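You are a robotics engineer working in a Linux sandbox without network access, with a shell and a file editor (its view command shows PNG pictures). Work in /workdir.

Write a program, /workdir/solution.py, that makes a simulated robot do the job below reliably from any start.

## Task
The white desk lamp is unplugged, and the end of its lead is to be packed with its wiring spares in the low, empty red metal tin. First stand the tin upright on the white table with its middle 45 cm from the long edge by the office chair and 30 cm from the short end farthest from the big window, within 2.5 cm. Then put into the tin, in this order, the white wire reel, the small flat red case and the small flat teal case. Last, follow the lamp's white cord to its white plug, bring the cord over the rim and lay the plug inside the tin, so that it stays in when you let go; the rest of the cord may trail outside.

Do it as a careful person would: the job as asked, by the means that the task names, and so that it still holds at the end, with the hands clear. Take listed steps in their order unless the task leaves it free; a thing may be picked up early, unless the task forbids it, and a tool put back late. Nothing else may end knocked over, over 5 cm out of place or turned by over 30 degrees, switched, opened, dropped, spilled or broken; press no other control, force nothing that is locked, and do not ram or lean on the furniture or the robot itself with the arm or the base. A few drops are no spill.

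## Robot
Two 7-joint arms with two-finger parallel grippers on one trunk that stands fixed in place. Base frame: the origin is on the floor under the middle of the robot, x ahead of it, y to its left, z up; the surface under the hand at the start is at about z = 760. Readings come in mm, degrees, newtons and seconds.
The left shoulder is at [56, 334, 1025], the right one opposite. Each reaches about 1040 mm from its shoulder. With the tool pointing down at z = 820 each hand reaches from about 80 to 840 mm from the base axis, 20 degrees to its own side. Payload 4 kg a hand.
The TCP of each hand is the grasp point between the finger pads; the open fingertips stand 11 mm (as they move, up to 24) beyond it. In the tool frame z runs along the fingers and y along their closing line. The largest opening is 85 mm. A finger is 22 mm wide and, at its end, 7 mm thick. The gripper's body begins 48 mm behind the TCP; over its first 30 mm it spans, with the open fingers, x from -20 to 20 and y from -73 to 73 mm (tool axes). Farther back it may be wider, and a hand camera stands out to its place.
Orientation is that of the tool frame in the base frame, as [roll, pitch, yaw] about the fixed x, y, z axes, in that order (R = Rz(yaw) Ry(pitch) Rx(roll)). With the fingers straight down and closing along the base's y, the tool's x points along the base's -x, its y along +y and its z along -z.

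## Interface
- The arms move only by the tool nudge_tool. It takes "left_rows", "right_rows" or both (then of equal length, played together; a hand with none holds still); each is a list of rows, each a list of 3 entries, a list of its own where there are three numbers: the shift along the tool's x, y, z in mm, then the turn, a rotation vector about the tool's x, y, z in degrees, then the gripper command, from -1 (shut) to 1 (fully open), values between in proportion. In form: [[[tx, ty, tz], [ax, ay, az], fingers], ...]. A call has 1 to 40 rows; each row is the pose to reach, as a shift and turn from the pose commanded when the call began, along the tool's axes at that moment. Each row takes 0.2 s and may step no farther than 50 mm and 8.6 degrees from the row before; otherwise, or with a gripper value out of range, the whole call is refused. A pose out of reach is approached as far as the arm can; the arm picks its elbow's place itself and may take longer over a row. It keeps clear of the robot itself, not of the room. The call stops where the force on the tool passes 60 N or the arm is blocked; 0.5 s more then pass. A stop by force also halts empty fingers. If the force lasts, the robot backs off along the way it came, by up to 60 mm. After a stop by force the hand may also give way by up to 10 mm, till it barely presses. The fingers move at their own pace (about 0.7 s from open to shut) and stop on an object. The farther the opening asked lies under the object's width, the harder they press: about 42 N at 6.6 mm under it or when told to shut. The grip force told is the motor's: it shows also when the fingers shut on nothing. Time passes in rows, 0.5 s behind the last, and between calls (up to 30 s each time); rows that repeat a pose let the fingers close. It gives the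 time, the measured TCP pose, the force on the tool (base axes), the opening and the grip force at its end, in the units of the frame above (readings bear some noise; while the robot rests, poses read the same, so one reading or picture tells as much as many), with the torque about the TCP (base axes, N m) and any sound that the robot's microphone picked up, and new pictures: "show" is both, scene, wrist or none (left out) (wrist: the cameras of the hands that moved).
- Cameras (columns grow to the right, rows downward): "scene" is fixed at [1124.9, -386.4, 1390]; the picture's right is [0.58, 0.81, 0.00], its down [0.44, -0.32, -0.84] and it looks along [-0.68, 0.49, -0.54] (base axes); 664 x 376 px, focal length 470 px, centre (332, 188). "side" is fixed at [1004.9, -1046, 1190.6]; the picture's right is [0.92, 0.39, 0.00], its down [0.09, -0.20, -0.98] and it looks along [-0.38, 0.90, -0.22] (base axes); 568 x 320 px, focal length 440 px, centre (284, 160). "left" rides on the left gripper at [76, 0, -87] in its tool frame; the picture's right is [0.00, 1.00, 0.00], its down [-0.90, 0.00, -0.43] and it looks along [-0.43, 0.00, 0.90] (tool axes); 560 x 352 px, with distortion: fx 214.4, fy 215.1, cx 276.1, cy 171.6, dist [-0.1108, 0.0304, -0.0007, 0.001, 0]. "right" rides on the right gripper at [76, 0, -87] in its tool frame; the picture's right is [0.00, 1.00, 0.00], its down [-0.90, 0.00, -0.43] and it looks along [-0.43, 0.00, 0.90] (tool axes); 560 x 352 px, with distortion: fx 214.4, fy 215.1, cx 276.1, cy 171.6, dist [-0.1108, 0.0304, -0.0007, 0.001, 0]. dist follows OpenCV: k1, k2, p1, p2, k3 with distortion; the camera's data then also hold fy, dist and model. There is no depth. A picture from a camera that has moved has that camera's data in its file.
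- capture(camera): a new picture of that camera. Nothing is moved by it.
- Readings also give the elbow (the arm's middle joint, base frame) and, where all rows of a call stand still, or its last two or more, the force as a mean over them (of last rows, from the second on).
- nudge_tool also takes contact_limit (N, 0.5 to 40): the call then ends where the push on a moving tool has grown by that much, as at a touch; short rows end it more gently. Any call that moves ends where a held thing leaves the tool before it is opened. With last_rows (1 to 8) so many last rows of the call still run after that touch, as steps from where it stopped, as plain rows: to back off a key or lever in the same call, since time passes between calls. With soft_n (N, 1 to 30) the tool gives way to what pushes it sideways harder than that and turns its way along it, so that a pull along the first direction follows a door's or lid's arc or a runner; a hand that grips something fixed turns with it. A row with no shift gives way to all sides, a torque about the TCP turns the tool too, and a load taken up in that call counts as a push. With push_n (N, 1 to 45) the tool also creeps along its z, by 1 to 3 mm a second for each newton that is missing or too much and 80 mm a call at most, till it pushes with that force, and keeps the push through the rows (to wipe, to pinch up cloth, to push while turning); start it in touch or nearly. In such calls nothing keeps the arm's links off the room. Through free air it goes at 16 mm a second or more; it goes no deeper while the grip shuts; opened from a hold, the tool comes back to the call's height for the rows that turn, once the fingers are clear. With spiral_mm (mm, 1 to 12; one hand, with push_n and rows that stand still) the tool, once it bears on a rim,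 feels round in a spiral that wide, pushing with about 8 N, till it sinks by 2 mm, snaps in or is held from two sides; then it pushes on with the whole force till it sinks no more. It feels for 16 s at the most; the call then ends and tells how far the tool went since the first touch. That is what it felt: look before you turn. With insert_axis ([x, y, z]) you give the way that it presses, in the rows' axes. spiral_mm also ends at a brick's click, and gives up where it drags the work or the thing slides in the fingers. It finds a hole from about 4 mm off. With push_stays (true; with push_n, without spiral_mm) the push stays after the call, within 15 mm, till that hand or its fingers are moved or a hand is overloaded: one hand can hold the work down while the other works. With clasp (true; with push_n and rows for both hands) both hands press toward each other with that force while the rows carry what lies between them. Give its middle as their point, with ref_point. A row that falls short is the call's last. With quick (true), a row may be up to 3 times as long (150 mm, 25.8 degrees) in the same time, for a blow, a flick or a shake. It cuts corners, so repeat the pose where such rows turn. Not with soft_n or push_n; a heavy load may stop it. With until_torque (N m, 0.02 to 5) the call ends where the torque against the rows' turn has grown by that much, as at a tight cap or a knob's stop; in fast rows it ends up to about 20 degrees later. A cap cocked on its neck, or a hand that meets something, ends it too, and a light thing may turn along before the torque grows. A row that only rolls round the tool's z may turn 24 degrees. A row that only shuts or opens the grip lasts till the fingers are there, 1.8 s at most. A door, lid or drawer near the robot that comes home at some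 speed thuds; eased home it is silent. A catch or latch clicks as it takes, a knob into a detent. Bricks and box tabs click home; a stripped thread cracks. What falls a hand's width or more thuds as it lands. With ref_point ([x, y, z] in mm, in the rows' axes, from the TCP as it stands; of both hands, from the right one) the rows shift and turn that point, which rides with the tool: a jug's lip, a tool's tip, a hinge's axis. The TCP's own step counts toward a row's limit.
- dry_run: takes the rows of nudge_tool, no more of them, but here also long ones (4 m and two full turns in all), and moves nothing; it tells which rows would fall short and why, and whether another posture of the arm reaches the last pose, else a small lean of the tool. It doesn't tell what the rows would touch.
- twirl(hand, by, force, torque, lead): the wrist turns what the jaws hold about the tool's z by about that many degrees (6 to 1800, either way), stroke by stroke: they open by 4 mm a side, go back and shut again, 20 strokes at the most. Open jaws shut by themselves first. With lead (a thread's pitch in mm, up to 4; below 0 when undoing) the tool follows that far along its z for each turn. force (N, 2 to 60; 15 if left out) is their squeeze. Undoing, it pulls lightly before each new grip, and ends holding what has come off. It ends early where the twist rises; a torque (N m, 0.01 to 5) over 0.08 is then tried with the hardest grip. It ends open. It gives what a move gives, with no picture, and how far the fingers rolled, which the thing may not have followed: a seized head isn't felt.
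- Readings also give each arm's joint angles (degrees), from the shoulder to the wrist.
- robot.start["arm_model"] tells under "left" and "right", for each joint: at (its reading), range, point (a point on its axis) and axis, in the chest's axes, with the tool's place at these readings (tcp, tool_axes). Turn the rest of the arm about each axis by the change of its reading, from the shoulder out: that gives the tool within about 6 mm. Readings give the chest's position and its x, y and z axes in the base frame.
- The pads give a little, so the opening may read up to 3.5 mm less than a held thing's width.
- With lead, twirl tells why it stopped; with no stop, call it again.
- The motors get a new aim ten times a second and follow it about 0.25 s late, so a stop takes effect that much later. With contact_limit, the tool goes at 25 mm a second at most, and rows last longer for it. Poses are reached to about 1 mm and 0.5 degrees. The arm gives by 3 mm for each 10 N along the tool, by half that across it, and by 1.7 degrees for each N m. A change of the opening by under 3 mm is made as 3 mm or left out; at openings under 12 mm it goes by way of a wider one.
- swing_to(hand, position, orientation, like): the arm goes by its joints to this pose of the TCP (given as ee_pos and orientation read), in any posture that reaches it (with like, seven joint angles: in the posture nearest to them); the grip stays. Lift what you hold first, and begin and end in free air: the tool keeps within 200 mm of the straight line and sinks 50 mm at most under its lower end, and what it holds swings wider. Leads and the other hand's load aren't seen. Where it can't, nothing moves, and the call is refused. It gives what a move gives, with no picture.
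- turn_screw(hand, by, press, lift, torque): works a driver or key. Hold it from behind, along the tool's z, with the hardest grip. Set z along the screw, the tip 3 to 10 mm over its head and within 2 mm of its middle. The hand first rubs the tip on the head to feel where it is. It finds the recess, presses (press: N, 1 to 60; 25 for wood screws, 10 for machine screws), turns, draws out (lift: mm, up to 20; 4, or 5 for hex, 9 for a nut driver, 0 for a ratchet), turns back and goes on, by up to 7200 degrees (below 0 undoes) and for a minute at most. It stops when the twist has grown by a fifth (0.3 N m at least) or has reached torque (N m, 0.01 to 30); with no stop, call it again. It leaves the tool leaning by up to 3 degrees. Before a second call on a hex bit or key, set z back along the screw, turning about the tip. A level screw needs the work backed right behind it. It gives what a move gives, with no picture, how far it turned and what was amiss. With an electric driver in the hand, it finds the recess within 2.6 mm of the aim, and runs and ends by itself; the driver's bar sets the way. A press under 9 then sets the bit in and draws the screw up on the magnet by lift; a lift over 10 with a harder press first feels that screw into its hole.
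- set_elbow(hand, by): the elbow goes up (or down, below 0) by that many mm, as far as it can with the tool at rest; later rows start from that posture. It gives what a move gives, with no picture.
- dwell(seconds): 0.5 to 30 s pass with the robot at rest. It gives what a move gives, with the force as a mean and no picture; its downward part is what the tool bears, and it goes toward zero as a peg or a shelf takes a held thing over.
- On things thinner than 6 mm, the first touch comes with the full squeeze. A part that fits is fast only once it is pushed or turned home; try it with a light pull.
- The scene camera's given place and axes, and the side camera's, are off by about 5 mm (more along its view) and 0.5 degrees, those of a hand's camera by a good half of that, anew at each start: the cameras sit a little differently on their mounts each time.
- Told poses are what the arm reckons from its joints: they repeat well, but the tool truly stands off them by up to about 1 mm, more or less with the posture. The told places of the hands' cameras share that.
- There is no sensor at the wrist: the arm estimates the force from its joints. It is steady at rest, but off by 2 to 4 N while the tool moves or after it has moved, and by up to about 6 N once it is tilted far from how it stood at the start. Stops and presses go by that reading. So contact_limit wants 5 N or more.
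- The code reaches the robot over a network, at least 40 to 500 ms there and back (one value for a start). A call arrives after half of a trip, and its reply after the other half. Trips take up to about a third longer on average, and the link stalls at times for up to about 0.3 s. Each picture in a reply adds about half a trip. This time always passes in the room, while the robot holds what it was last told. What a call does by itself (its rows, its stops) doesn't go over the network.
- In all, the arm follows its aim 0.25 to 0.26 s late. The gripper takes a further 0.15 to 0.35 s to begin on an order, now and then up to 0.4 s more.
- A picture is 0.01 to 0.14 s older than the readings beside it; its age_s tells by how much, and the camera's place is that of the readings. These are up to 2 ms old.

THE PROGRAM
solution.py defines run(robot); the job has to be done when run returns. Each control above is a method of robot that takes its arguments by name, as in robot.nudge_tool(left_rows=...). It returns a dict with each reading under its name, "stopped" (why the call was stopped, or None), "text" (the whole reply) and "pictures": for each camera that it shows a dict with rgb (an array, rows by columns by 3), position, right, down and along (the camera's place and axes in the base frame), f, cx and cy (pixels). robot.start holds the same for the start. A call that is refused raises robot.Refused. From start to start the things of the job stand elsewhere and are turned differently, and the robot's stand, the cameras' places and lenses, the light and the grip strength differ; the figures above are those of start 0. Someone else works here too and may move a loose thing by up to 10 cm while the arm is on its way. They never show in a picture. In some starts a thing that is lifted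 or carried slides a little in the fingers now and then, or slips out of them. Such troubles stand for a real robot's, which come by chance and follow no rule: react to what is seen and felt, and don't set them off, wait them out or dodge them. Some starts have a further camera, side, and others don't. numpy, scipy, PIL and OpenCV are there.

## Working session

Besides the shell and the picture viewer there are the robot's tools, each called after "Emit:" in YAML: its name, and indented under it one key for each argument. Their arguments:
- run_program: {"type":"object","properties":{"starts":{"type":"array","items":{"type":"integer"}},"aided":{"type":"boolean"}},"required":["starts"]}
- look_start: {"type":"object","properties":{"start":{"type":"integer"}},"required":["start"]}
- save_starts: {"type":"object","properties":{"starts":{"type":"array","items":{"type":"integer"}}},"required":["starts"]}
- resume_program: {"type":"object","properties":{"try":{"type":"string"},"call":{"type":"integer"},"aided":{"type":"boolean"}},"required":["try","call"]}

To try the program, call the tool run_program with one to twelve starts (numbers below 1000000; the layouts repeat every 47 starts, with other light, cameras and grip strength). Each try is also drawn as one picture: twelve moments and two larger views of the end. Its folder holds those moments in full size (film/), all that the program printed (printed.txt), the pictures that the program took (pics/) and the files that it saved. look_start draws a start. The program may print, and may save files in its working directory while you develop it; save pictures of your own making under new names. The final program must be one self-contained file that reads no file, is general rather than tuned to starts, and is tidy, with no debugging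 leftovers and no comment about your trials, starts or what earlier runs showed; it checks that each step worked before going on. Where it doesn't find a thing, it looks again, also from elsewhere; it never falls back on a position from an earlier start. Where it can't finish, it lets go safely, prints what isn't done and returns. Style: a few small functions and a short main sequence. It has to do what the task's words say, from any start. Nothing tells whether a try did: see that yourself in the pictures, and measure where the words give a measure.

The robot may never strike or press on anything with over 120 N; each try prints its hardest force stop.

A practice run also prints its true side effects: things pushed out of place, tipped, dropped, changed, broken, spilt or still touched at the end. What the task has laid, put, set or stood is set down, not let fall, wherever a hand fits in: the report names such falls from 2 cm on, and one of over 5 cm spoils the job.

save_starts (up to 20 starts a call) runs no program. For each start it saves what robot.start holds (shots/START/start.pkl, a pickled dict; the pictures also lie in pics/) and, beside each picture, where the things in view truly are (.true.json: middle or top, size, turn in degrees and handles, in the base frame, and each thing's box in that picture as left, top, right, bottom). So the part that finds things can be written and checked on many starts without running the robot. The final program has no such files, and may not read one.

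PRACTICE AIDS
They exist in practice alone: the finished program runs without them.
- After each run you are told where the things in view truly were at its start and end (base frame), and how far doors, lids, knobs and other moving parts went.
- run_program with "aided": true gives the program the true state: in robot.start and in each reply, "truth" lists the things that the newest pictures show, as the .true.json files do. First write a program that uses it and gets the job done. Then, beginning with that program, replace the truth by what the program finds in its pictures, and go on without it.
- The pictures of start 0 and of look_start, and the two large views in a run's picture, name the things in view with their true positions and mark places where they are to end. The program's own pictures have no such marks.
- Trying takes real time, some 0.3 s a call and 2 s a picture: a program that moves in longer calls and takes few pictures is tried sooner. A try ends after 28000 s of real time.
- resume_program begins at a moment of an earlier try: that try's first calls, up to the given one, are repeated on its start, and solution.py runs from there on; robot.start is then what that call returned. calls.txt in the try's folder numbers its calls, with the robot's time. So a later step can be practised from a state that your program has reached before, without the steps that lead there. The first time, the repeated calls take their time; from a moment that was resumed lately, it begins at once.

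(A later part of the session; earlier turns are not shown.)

```bash
cd /workdir; cat src/h_plug.py src/i_job.py; cat dev/rec.py dev/wrap_.py
```

```text
# ---------------------------------------------------------------- handling the plug

def bare_table(bench, view):
    """The view with all blanked that is known not to be the table, the cord or the plug."""
    rows, columns = view.hidden.shape
    pixels = np.stack(np.meshgrid(np.arange(1.5, columns, 4), np.arange(1.5, rows, 4)), -1)
    floor = view.on_plane(pixels, TABLE)
    known = (((floor - bench.table.p) @ bench.table.R)[..., :2].min(-1) < 10) | ((floor - view.eye) @ view.axes[2] < 0)
    for block, height in product(bench.blocks(["plug"]), (0, 20, 40, 60, 80, 100, 140, 180)):
        if height < min(block.pose.p[2] + block.half[2] + 10, view.eye[2]) - TABLE:
            known |= distance_to(block, floor + (view.eye - floor) * height / (view.eye[2] - TABLE)) < 8
    view = copy(view)
    view.hide(cv2.resize(np.uint8(known), (columns, rows), interpolation=cv2.INTER_NEAREST) > 0)
    return view


def likely_plugs(bench, views, centre, radius):
    """The likeliest plugs that lie on the table within the radius of the centre, clear of the other things."""
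    places = bench.table.p + np.array(list(product(range(10, 760, 6), range(150, 960, 6), [0]))) @ bench.table.R.T
    places = places[np.linalg.norm((places - centre)[:, :2], axis=1) < radius]
    places = places[np.min([distance_to(block, places + 20 * UP) for block in bench.blocks(["plug"])], axis=0) > 12]
    return spot_plug([bare_table(bench, view) for view in views], places, 4) if len(places) else []


def inspect_plug(bench, place):
    """Look closely round the place from three sides, and note the plug's pose and its cord if it is there."""
    bench.things["plug"] = upright(place, 0)
    views = [bench.look_at(place, 80, 220)]
    for pose, _ in likely_plugs(bench, views, place, 130)[:1]:
        bench.things["plug"] = pose
        views += [bench.look_at(pose.p, 48, 200, aside) for aside in (45, -35)]
        bench.things["plug"], score = fit_plug(views, pose.p)
        if score > KINDS["plug"].sure:
            bench.cord = cord_points(views, bench.things["plug"])
            return True
    del bench.things["plug"]
    return False


def cord_views(bench, aside=0):
    return [bench.look_at(bench.spot(x, y), down, far, aside) for x, y, down, far in CORD_LOOKOUTS]


def find_plug(bench):
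    """Look over all that the cord can reach, and take the likeliest plug that also holds up from close by."""
    for aside in (0, -25):
        for pose, _ in likely_plugs(bench, cord_views(bench, aside), bench.spot(*CORD_ROOT), CORD_LENGTH)[:2]:
            if inspect_plug(bench, pose.p):
                return


def fresh_plug(bench):
    """The plug's pose, as seen just now."""
    if "plug" in bench.things:
        inspect_plug(bench, bench.things["plug"].p)
    return bench.where("plug")


def confirm_plug(bench, view, name, within):
    before = bench.things[name]
    C, R, scores = refine(plug_score([view], before.p), np.tile(before.p, (4, 1)), np.tile(before.R, (4, 1, 1)), 2.0, np.eye(3)[:2], UP[None])
    note("confirm_plug", scores[0], C[0] - before.p)
    if scores[0] < 0.7 * KINDS[name].sure or apart(C[0], before.p) > within + 3:
        raise Trouble("the plug isn't as it was last seen")


def cord_strain(bench, plug, targets):
    """By how many degrees the plug at the targets is turned against its springy cord, which swings about the lamp."""
    root = bench.spot(*CORD_ROOT)
    swing = heading_of(targets.p - root) - heading_of(plug.p - root)
    return angle_between(Pose(None, turn("z", swing) @ plug.R), targets)


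def plug_skin():
    """Points spread evenly over the plug's body, its sleeve and its pins."""
    around = np.random.default_rng(0).uniform(-1, 1, (6000, 3)) * (PLUG_HALF + 1)
    core = np.clip(around, PLUG_BEVEL - PLUG_HALF, PLUG_HALF - PLUG_BEVEL)
    body = (core + PLUG_BEVEL * unit(around - core))[np.abs(plug_distance(upright((0, 0, 0), 0), around)) < 1]
    sleeve = [circle(4.4 if x < 35 else 2.3, x, 16)[:, [2, 0, 1]] + 2.5 * UP for x in range(21, 44, 2)]
    pins = [circle(2, z, 4)[:, :3] + [0, y, 0] for y in (-9.5, 9.5) for z in range(-31, -12, 3)]
    return np.concatenate([body, *sleeve, *pins])


Pinch = namedtuple("Pinch", "middle lines width askews cost")
PINCHES = [Pinch((0, 0, 0), turn("z", [0, 180]), 35.4, range(-36, 37, 12), 0),  # by its sides
           Pinch((0, 0, 0), turn("z", [90, 270]), 39.6, range(-36, 37, 12), 6),  # by its ends
           Pinch((0, 0, 0), turn("x", [90, 270]), 24, range(-24, 25, 12), 4),  # by its faces
           Pinch((35, 0, 2.5), turn("x", range(0, 360, 20)), 8.8, [0], 0)]  # by its sleeve
TIPS = np.array(list(product((-15, -10, -5, 0, 5, 10, 15), [0], (-8, -4, 0, 4, 9))), float)


def under_pads(points, margin):
    """For each place of the fingertips, which of the points (tool axes) the pads sweep over as they shut."""
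    return (np.abs(points[:, 0] - TIPS[:, :1]) < 11 + margin) & (points[:, 2] < TIPS[:, 2:] + margin)


def plug_grips(bench):
    """Grips on the plug, costed by how much of it the pads get and by the cord in their way.

    The jaws may come askew, as they square the plug when they shut."""
    plug, skin = bench.things["plug"], plug_skin()
    for pinch in PINCHES:
        half, askews = pinch.width / 2, np.array(list(product(pinch.askews, repeat=2)))
        body, cord = skin - pinch.middle, (bench.cord - plug.p) @ plug.R - pinch.middle
        for line, rise in product(pinch.lines, range(0, 360, 12)):
            square = line @ turn("y", rise) @ attitude(0, 0)
            across = body @ square[:, 1]
            cover = np.minimum(*(under_pads(body @ square, -2) @ (side * across > half - 1.2).astype(float) for side in (-1, 1)))
            cover *= (under_pads(body @ square, 1) * np.abs(across)).max(1) < half + 1
            holds = [fingers_at(pinch.middle + square @ tip, square, pinch.width) for tip in TIPS]
            entries = square @ turn("XZ", *askews.T)
            usable = ((plug.R @ entries)[:, 2, 2] < -0.2) & bench.left.reaches(
                fingers_at(plug.p + plug.R @ pinch.middle, plug.R @ entries, pinch.width))
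            for R, askew in zip(entries[usable], np.hypot(*askews[usable].T)):
                spans, aside = (under_pads(body @ R, 1) * np.abs(body @ R[:, 1])).max(1), np.abs(cord @ R[:, 1])
                tangle = under_pads(cord @ R, 4) @ ((aside > max(half - 4, 7)) & (aside < half + 50)).astype(float)
                costs = pinch.cost + askew / 4 + 240 / (cover + 2) + 2 * np.maximum(spans - half - 8, 0) + np.minimum(tangle / 2, 30)
                for index, play in product(np.nonzero(costs < 60)[0], (10, 22)):
                    entry = fingers_at(pinch.middle + R @ TIPS[index], R, pinch.width)
                    opening = min(6 * round((2 * spans[index] + play) / 6), 84)
                    yield Grip(entry, holds[index], opening, pinch.width, costs[index] + (22 - play) / 2)


def plug_spots(bench, plug):
    """Poses in which the plug lies handy, with its cord at ease and off the goal."""
    root = bench.spot(*CORD_ROOT)
    others = [pose.p for name, pose in bench.things.items() if name != "plug"] + [bench.goal]
    lead, targets = np.clip(apart(plug.p, root) + 15, 310, 430), []
    for angle, swing in product(range(185, 222, 4), range(-180, 180, 12)):
        place = root + bench.table.R @ turn("z", angle)[:, 0] * lead
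        gap = min(apart(place, other) for other in others)
        target = Pose(np.r_[place[:2], plug.p[2]], turn("z", swing) @ plug.R)
        if gap > 110:
            targets.append((target, max(190 - gap, 0) / 5 + apart(place, SHOULDER["left"]) / 15 + cord_strain(bench, plug, target) / 8))
    return targets


def fetch_plug(bench):
    """Bring the plug into the open, beside the goal."""
    grips = [grip._replace(hold=grip.entry) for grip in plug_grips(bench)]
    plan = plan_move(bench, "plug", grips, plug_spots(bench, bench.things["plug"]), [bench.left])
    if plan is None:
        raise Trouble("the hand can't get at the plug")
    take(bench, "plug", plan)
    set_down(bench, plan.arm, plan.target)


# ---------------------------------------------------------------- the steps of the job

TRIES = 6
# For each spare: the height on which it comes to lie, and how far it can lie towards the tin's far wall.
STACK = {"reel": (4, 14), "red case": (24, 14.5), "teal case": (38, 17)}
GAP = -22.0  # the middle of the gap that the stack leaves for the plug
LOWEST = 17  # with a spare held lower than this, the knuckles would wedge in the tin's rim


def tin_frame(bench):
    """The tin's place, with x towards the wall by which the spares are stacked."""
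    return upright(bench.where("tin").p, bench.left.bearing(bench.goal) - 35)


def survey(bench):
    """Take up the working posture, find the things and measure the table anew from all the views."""
    bench.right.swing_home()
    bench.left.swing_home()
    views = bench.search(["tin", *SPARES])
    along_cord = cord_views(bench)
    bench.table = find_table(bench.views + views + along_cord)
    for pose, score in likely_plugs(bench, along_cord, bench.spot(*CORD_ROOT), CORD_LENGTH)[:1]:
        note("survey plug", (pose.p - bench.table.p) @ bench.table.R, score * 100)
        if score > KINDS["plug"].sure:
            bench.things["plug"] = pose


def goal_is_bare(bench, view):
    """Whether neither the plug nor its cord shows where the tin is to stand."""
    rings = np.concatenate([circle(radius, 2, 90) for radius in range(2, 72, 2)])[:, :3] + bench.goal
    if "tin" in bench.things:
        hull = view.hull(bench.things["tin"].p + np.r_[circle(60, 60, 16), circle(52, 0, 16)][:, :3])
        rings = rings[[cv2.pointPolygonTest(hull, pixel, False) < 0 for pixel in view.project(rings).tolist()]]
    ridges = sample(cv2.GaussianBlur(view.grey - cordless(view, bench.goal), (0, 0), 0.8), view.project(rings))
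    note("bare", np.sort(np.nan_to_num(ridges))[-10:-9] * 100, np.nanmedian(ridges) * 100)
    return (ridges > 0.045).sum() < 10


def stand_tin(bench):
    """Clear the goal, stand the tin on it and check where it stands."""
    if apart(bench.where("tin").p, bench.goal) < 12:
        return check_tin(bench)
    for name in SPARES:
        if name in bench.things and apart(bench.things[name].p, bench.goal) < 95:
            fetch_near(bench, name)
    for _ in range(2 * ("plug" not in bench.packed)):
        if apart(bench.where("plug").p, bench.goal) > 150 and goal_is_bare(bench, bench.look_at(bench.goal, 70, 280)):
            break
        fresh_plug(bench)
        fetch_plug(bench)
    targets = [(upright(bench.goal, yaw), abs(yaw) * bool(bench.packed)) for yaw in range(-180, 180, 15)]
    plan = plan_move(bench, "tin", tin_grips(22 if bench.packed else 34), targets, [bench.left])
    if plan is None:
        raise Trouble("the hand can't get at the tin")
    take(bench, "tin", plan)
    set_down(bench, plan.arm, upright(plan.target.p, heading_of(plan.target.R[:, 0])))
    bench.things["tin"] = upright(bench.goal, 0)
    check_tin(bench)


def check_tin(bench):
    view = bench.look_at(bench.where("tin").p + 40 * UP, 80, 220)
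    bench.confirm(view, "tin", 20)
    return view


def shows_in_tin(bench, view, name):
    """Whether the spare's colour shows on top of the stack."""
    floor, offset = STACK[name]
    top = compose(tin_frame(bench), upright((offset, 0, floor + 2 * KINDS[name].half[2]), 0)).p
    values = sample(view.maps[KINDS[name].tone], view.project(top + np.r_[circle(11, 0, 16), circle(16, 0, 16)][:, :3]))
    note("shows", name, np.isfinite(values).mean() * 100, (values > 0.15).mean() * 100)
    return (values > 0.15).mean() > 0.35


def pack(bench, name):
    """Lay a spare on the stack by the tin's far wall, which leaves a gap for the plug on the near side."""
    arm, (floor, offset) = bench.left, STACK[name]

    def in_tin(x, height):
        return compose(tin_frame(bench), upright((x, 0, height), 0))

    def direct_plan():
        tilt = next((tilt for tilt in range(11, 35) if arm.reaches(
            compose(in_tin(offset, 85), fingers_at((-7, 0, 6), attitude(0, tilt), 50)))), 35)
        yaws = range(0, 360, 15) if name == "reel" else (0, 180)
        targets = [(compose(in_tin(offset, floor), upright((0, 0, 0), yaw)), 0) for yaw in yaws]
        return plan_move(bench, name, spare_grips(name, [tilt]), targets, [arm], bench.blocks([name, "tin"]))

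    if name not in bench.things and shows_in_tin(bench, check_tin(bench), name):
        return bench.packed.append(name)
    plan = direct_plan()
    if plan is None:
        fetch_near(bench, name)
        plan = direct_plan()
    if plan is None:
        raise Trouble(f"the left hand can't get at the {name}")
    take(bench, name, plan)
    hold = compose(upright((0, 0, 0), -heading_of(plan.grip.hold.R[:, 0])), plan.grip.hold)
    bench.travel(arm, compose(in_tin(10, 80), hold))
    bench.confirm(arm.look(), "tin", 12)
    arm.move(compose(in_tin(10, 70), hold))
    way = [(11, 58), (offset, floor + 14), (offset, max(floor + 1.5, LOWEST))]
    short = arm.feel(*[compose(in_tin(x, height), hold) for x, height in way])
    note("short", short)
    if short > 15:
        arm.move(compose(in_tin(10, 85), hold), step=10)
        raise Trouble(f"the {name} doesn't go down into the tin")
    if short > 1.5:
        arm.move(shifted(arm.pose, 1.5 * UP))
    let_go(arm, 4.5)
    if not shows_in_tin(bench, check_tin(bench), name):
        raise Trouble(f"the {name} doesn't show in the tin")
    bench.packed.append(name)


def plug_berths(bench, plug):
    """Poses of the plug over the gap beside the stack, costed by how high it would lie and by its cord's strain."""
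    R = turn("ZYX", *np.array(list(product(range(0, 360, 15), range(15, -76, -15), range(0, 360, 15)))).T)
    x, y, z = np.moveaxis(plug_skin()[::4] @ R.transpose(0, 2, 1) + [GAP, 0, 0], -1, 0)
    wall, stack = np.clip((np.hypot(x, y) - 38) / 0.115, 20, 60), np.clip(52 + 8 * (x + 3), 20, 52)
    heights = (np.maximum(wall, stack) - z).max(1)
    berths = compose(tin_frame(bench), Pose(np.maximum(heights, 68)[:, None] * UP + [GAP, 0, 0], R))
    costs = 0.8 * np.maximum(heights - 52, 0) + cord_strain(bench, plug, berths) / 6
    return [(Pose(p, R), cost) for p, R, cost in zip(*berths, costs) if cost < 35]


def lay_plug(bench):
    """Bring the plug over the rim and lower it into the gap beside the stack."""
    def direct_plan():
        berths, frame = plug_berths(bench, fresh_plug(bench)), tin_frame(bench)
        top = block_of("teal case", compose(frame, upright((STACK["teal case"][1], 0, STACK["teal case"][0]), 0)))
        there = bench.blocks(["plug", "tin"]) + [top, block_of("tin", frame)._replace(hollow=True)]
        return plan_move(bench, "plug", plug_grips(bench), berths, [arm], there)

    def over_berth(height):
        place = np.r_[(plan.target.p + bench.things["tin"].p - tin)[:2], TABLE + height]
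        return compose(Pose(place, plan.target.R), plan.grip.hold)

    arm, tin = bench.left, bench.where("tin").p
    plan = direct_plan()
    if plan is None or (plan.mark < -25 and apart(bench.things["plug"].p, SHOULDER["left"]) > 850):
        fetch_plug(bench)
        plan = direct_plan()
    if plan is None:
        raise Trouble("there is no good grip on the plug")
    take(bench, "plug", plan)
    if abs(arm.opening - plan.grip.width) > 6:
        raise Trouble("the plug lies askew in the fingers")
    bench.travel(arm, over_berth(102))
    bench.confirm(arm.look(), "tin", 12)
    arm.move(over_berth(98))
    short = arm.feel(over_berth(48))
    note("short", short); arm.look()
    if short > 32:
        arm.move(over_berth(102), step=10)
        raise Trouble("the plug doesn't go down into the tin")
    if short > 1.5:
        arm.move(shifted(arm.pose, 1.5 * UP))
    let_go(arm, 8)
    if plug_in_tin(bench) is None:
        raise Trouble("the plug doesn't show in the tin")
    bench.packed.append("plug")


def plug_in_tin(bench):
    """The plug's pose if it shows within the tin's rim."""
    views = [check_tin(bench)]
    tin = tin_frame(bench)
    views += [bench.look_at(tin.p + 60 * UP, 55, 190, aside) for aside in (55, -55)]
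    fits = [fit_plug(views, tin.p + tin.R @ place, on_table=False) for place in [(-22, 0, 52), (-10, 0, 70)]]
    pose, score = max(fits, key=lambda found: found[1])
    note("   plug in tin", (pose.p - 9.5 * pose.R[:, 2] - tin.p) @ tin.R, "body", (pose.p - tin.p) @ tin.R, "cord", pose.R[:, 0] @ tin.R, "top", pose.R[:, 2] @ tin.R, score * 100)
    return pose if score > KINDS["plug"].sure and apart(pose.p, tin.p) < 36 else None


def recover(bench):
    """After a mishap: set down what a hand still holds, and draw the hands back."""
    for arm in (bench.left, bench.right):
        if arm.load:
            name = arm.load.name
            held = compose(arm.pose, arm.load.pose)
            targets = plug_spots(bench, Pose(np.r_[held.p[:2], TABLE + 25], held.R)) if name == "plug" else free_spots(bench, name)
            marks = ease(arm, compose(batch(pose for pose, _ in targets), inverse(arm.load.pose)), 60, bench.blocks())
            set_down(bench, arm, targets[(marks - [cost for _, cost in targets]).argmax()][0])
        elif arm.pose.p[2] < TABLE + 70 and arm.pose.R[2, 2] < -0.3:
            arm.move(backed(arm.pose, 55), step=15)
    if apart(bench.right.pose.p, bench.right.home.p) > 20:
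        bench.travel(bench.right, bench.right.home)


def next_step(bench):
    """The first part of the job that is still to do: its words and its function."""
    if "tin" not in bench.things or apart(bench.things["tin"].p, bench.goal) > 16:
        return "standing the tin at its place", stand_tin
    for name in SPARES:
        if name not in bench.packed:
            return f"putting the {name} into the tin", lambda bench: pack(bench, name)
    if "plug" not in bench.packed:
        return "laying the plug into the tin", lay_plug
    return None


def run(robot):
    bench = Bench(robot)
    survey(bench)
    work(robot, bench)


def work(robot, bench):
    tries = Counter()
    while (step := next_step(bench)) and tries[step[0]] < TRIES:
        tries[step[0]] += 1
        try:
            recover(bench)
            step[1](bench)
        except Trouble as trouble:
            print(f"Trouble in {step[0]}: {trouble}.")
            note("TROUBLE", trouble)
    bench.travel(bench.left, bench.left.home)
    step = next_step(bench)
    print(f"Not done: {step[0]}, and what follows it." if step else "The tin stands at its place, packed.")


# DEV ONLY
import pickle, time
LOG = []
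TRUTH = {}
NAMES = {"scrap tin": "tin", "wire reel": "reel", "clip case": "red case", "washer case": "teal case", "desk lamp plug": "plug"}
_notes = open("notes.txt", "w")
def note(*a):
    s = " ".join(str(np.round(x, 1)) if isinstance(x, (np.ndarray, float, np.floating)) else str(x) for x in a)
    _notes.write(s + "\n"); _notes.flush()
class Recorder:
    def __init__(s, robot):
        s.r = robot; s.start = robot.start; s.Refused = robot.Refused; s.n = 0; s.tag = "start"; s.keep(robot.start, "start", {})
    def keep(s, o, name, kw):
        import inspect
        who = ">".join(f.function for f in inspect.stack(0)[2:9][::-1] if f.function not in ("play", "call", "<module>", "run", "main", "<lambda>"))
        for t in o.get("truth") or []:
            TRUTH[NAMES.get(t["name"], t["name"])] = t
        if o.get("pictures"):
            LOG.append((s.n, who, o)); note(s.n, "pic", list(o["pictures"]), who)
        elif "left_ee_pos" in o:
            side = "right" if "right_rows" in kw or kw.get("hand") == "right" else "left"
            note(s.n, who, side[0], "t", o["time_s"], o[side + "_ee_pos"], o[side + "_orientation"], "F", o[side + "_ft_force"], "w", o[side + "_grip_width"], o[side + "_grasp_force"], [round(j) for j in o[side + "_joint angles"]], round(o[side + "_elbow"][2]), o["stopped"] or "", [l for l in o["text"].split("\n") if "sound" in l or "heard" in l] or "")
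    def __getattr__(s, name):
        def call(*a, **kw):
            o = getattr(s.r, name)(*a, **kw); s.n += 1; s.keep(o, name, kw); return o
        return call
    def save(s):
        pickle.dump(LOG, open("log.pkl", "wb"))

_run = run
def rel(bench, n):
    t = TRUTH.get(n)
    if not t or "tin" not in TRUTH: return ""
    R = turn("z", bench.left.bearing(bench.goal) - 35)
    return f"{n} {np.round((np.array(t['centre']) - np.r_[TRUTH['tin']['centre'][:2], 760]) @ R).astype(int).tolist()} t{t['tilt']}"
def _logged(f):
    def g(*a, **k):
        note(">>", f.__name__, *[x for x in a if isinstance(x, str)])
        try: r = f(*a, **k)
        finally:
            b = a[0]
            if f.__name__ in ("check_tin",) and TRUTH: note("   in tin:", *[rel(b, n) for n in (*SPARES, "plug")], "tin-goal", np.array(TRUTH["tin"]["centre"][:2]) - b.goal[:2], "tilt", TRUTH["tin"]["tilt"])
        if f.__name__ == "plan_move": note("   plan", r and (r.arm.side, r.grip.opening, round(float(r.grip.cost), 1), ((r.target.p - b.table.p) @ b.table.R).round().tolist(), "mark", round(float(r.mark), 1)), describe(b, r) if r and a[1] == "plug" else "")
        return r
    return g
for _n in ("stand_tin", "pack", "lay_plug", "fetch_plug", "fetch_near", "find_plug", "check_tin", "plan_move"):
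    globals()[_n] = _logged(globals()[_n])
_fit_plug = fit_plug
def fit_plug(views, place, *a, **k):
    r = _fit_plug(views, place, *a, **k)
    if sys._getframe(1).f_code.co_name == "inspect_plug":
        b = sys._getframe(1).f_locals["bench"]; t = TRUTH.get("plug")
        note("   plug", (r[0].p - b.table.p) @ b.table.R, "boot", heading_of(r[0].R[:, 0]) + 45, "pitch", np.degrees(np.arcsin(r[0].R[2, 0])), "roll", np.degrees(np.arcsin(r[0].R[2, 1])), "up", r[0].R[2, 2], "score", r[1] * 100, *(["err", r[0].p - 9.5 * r[0].R[:, 2] - t["centre"], wrap(heading_of(r[0].R[:, 1]) - t["yaw"]), "tilt", t["tilt"]] if t else []))
    return r
import sys
_fit = fit
def fit(view, image, name, places, *a):
    pose, score = _fit(view, image, name, places, *a)
    t = TRUTH.get(name)
    note("   fit", name, len(places), round(score * 100), pose.p[:2], *(["err", pose.p[:2] - t["centre"][:2], wrap(heading_of(pose.R[:, 0]) - t["yaw"] - 90) * ("case" in name)] if t else []))
    return pose, score
def run(robot):
    robot = Recorder(robot)
    try: RESUME(robot) if RESUME else _run(robot)
    finally: robot.save()
RESUME = None

def describe(b, r):
    e = compose(b.things["plug"], r.grip.entry); h = r.grip.hold; tip = backed(h, -fingertip(r.grip.width)).p @ h.R
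    s = f"{ {35:'side',39:'end',24:'face',8:'sleeve'}[int(r.grip.width)] } askew {angle_between(h, r.grip.entry):.0f} tip {tip[0]:.0f},{tip[2]:.0f} tilt {np.degrees(np.arccos(-e.R[2, 2])):.0f} lean {np.degrees(np.arcsin(e.R[2, 1])):.0f} twist {b.left.twist(e):.0f} gap {room(b.left, batch([e]), r.grip.opening, b.blocks(['plug']))[0]:.0f}"
    if "tin" in b.things and apart(r.target.p, b.things["tin"].p) < 40:
        Q = tin_frame(b).R.T @ r.target.R; t = compose(r.target, h)
        s += f" BERTH yaw {heading_of(Q[:, 0]):.0f} dip {np.degrees(np.arcsin(Q[2, 0])):.0f} roll {np.degrees(np.arctan2(Q[2, 1], Q[2, 2])):.0f} tilt {np.degrees(np.arccos(-t.R[2, 2])):.0f} lean {np.degrees(np.arcsin(t.R[2, 1])):.0f} twist {b.left.twist(t):.0f}"
    return s + f" strain {cord_strain(b, b.things['plug'], r.target):.0f}"
```

```bash
cd /workdir; cat dev/k.sh dev/n.sh; grep -h "plug in tin" runs/0{08,09,10}*/notes.txt | cut -c1-200 | tail -30; ls runs | tail -30; ls runs/010_start14
```

```text
#!/bin/bash
for r in "$@"; do for d in /workdir/runs/$r; do echo "=== $(basename $d)"; /workdir/dev/n.sh $(basename $d) | grep -E '^(>> (fetch|lay|find)|   plug|TROUBLE|confirm_plug|short|survey plug|   plan.*strain|   in tin.*plug .-?[0-9]{1,2}, -?[0-9]{1,2},)' | cut -c1-200; done; done
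#!/bin/bash
# compact notes: n.sh run from to
sed -e 's/_run_module_as_main>_run_code>//; s/_run>//; s/g>//g; s/>follow//; s/; the commanded pose.*//; s/the force on the tool changed by as much as was asked/touch/' /workdir/runs/$1/notes.txt | grep -v ' pic ' | sed -n "${2:-1},${3:-999}p" | cut -c1-215
   plug in tin [-20.2   0.3  54.6] body [-21.    3.3  63.6] cord [-1.   0.3 -0.2] top [-0.1  0.3  0.9] 256.9
   plug in tin [-23.5   1.   65.3] body [-21.1  -2.4  56.8] cord [ 0.1 -0.9  0.4] top [ 0.3 -0.4 -0.9] 250.6
   plug in tin [-6.1 17.9 64.6] body [-2.8 20.1 73.2] cord [ 0.8 -0.6 -0.2] top [0.4 0.2 0.9] 225.8
   plug in tin [-22.7  -9.4  62.7] body [-21.9  -2.   56.8] cord [0.  0.6 0.8] top [ 0.1  0.8 -0.6] 255.9
   plug in tin [-24.4   4.   51.4] body [-22.3   1.9  60.4] cord [0.3 1.  0.2] top [ 0.2 -0.2  0.9] 264.6
   plug in tin [-22.   -1.5  64.5] body [-19.7   5.6  70.4] cord [ 0.2 -0.7  0.7] top [0.2 0.7 0.6] 265.2
   plug in tin [-20.1  -1.5  48.7] body [-22.5  -1.2  57.9] cord [ 0. -1.  0.] top [-0.3  0.   1. ] 253.8
   plug in tin [-21.2  13.5  48.6] body [-20.5   7.6  55.9] cord [0.3 0.7 0.6] top [ 0.1 -0.6  0.8] 242.3
   plug in tin [-13.6  12.9  62.1] body [-13.5  15.4  71.3] cord [-0.2  0.9 -0.3] top [0.  0.3 1. ] 246.1
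006_start0
006_start19
006_start2
006_start3
007_start0
007_start19
007_start2
007_start3
008_start0
008_start1
008_start2
008_start4
008_start5
008_start6
008_start7
008_start8
009_start1
009_start12
009_start7
009_start8
010_start10
010_start13
010_start14
010_start18
010_start3
010_start7
010_start8
010_start9
011_start14
012_start14
calls.txt
film
film.png
log.pkl
notes.txt
pics
printed.txt
solution.py
```

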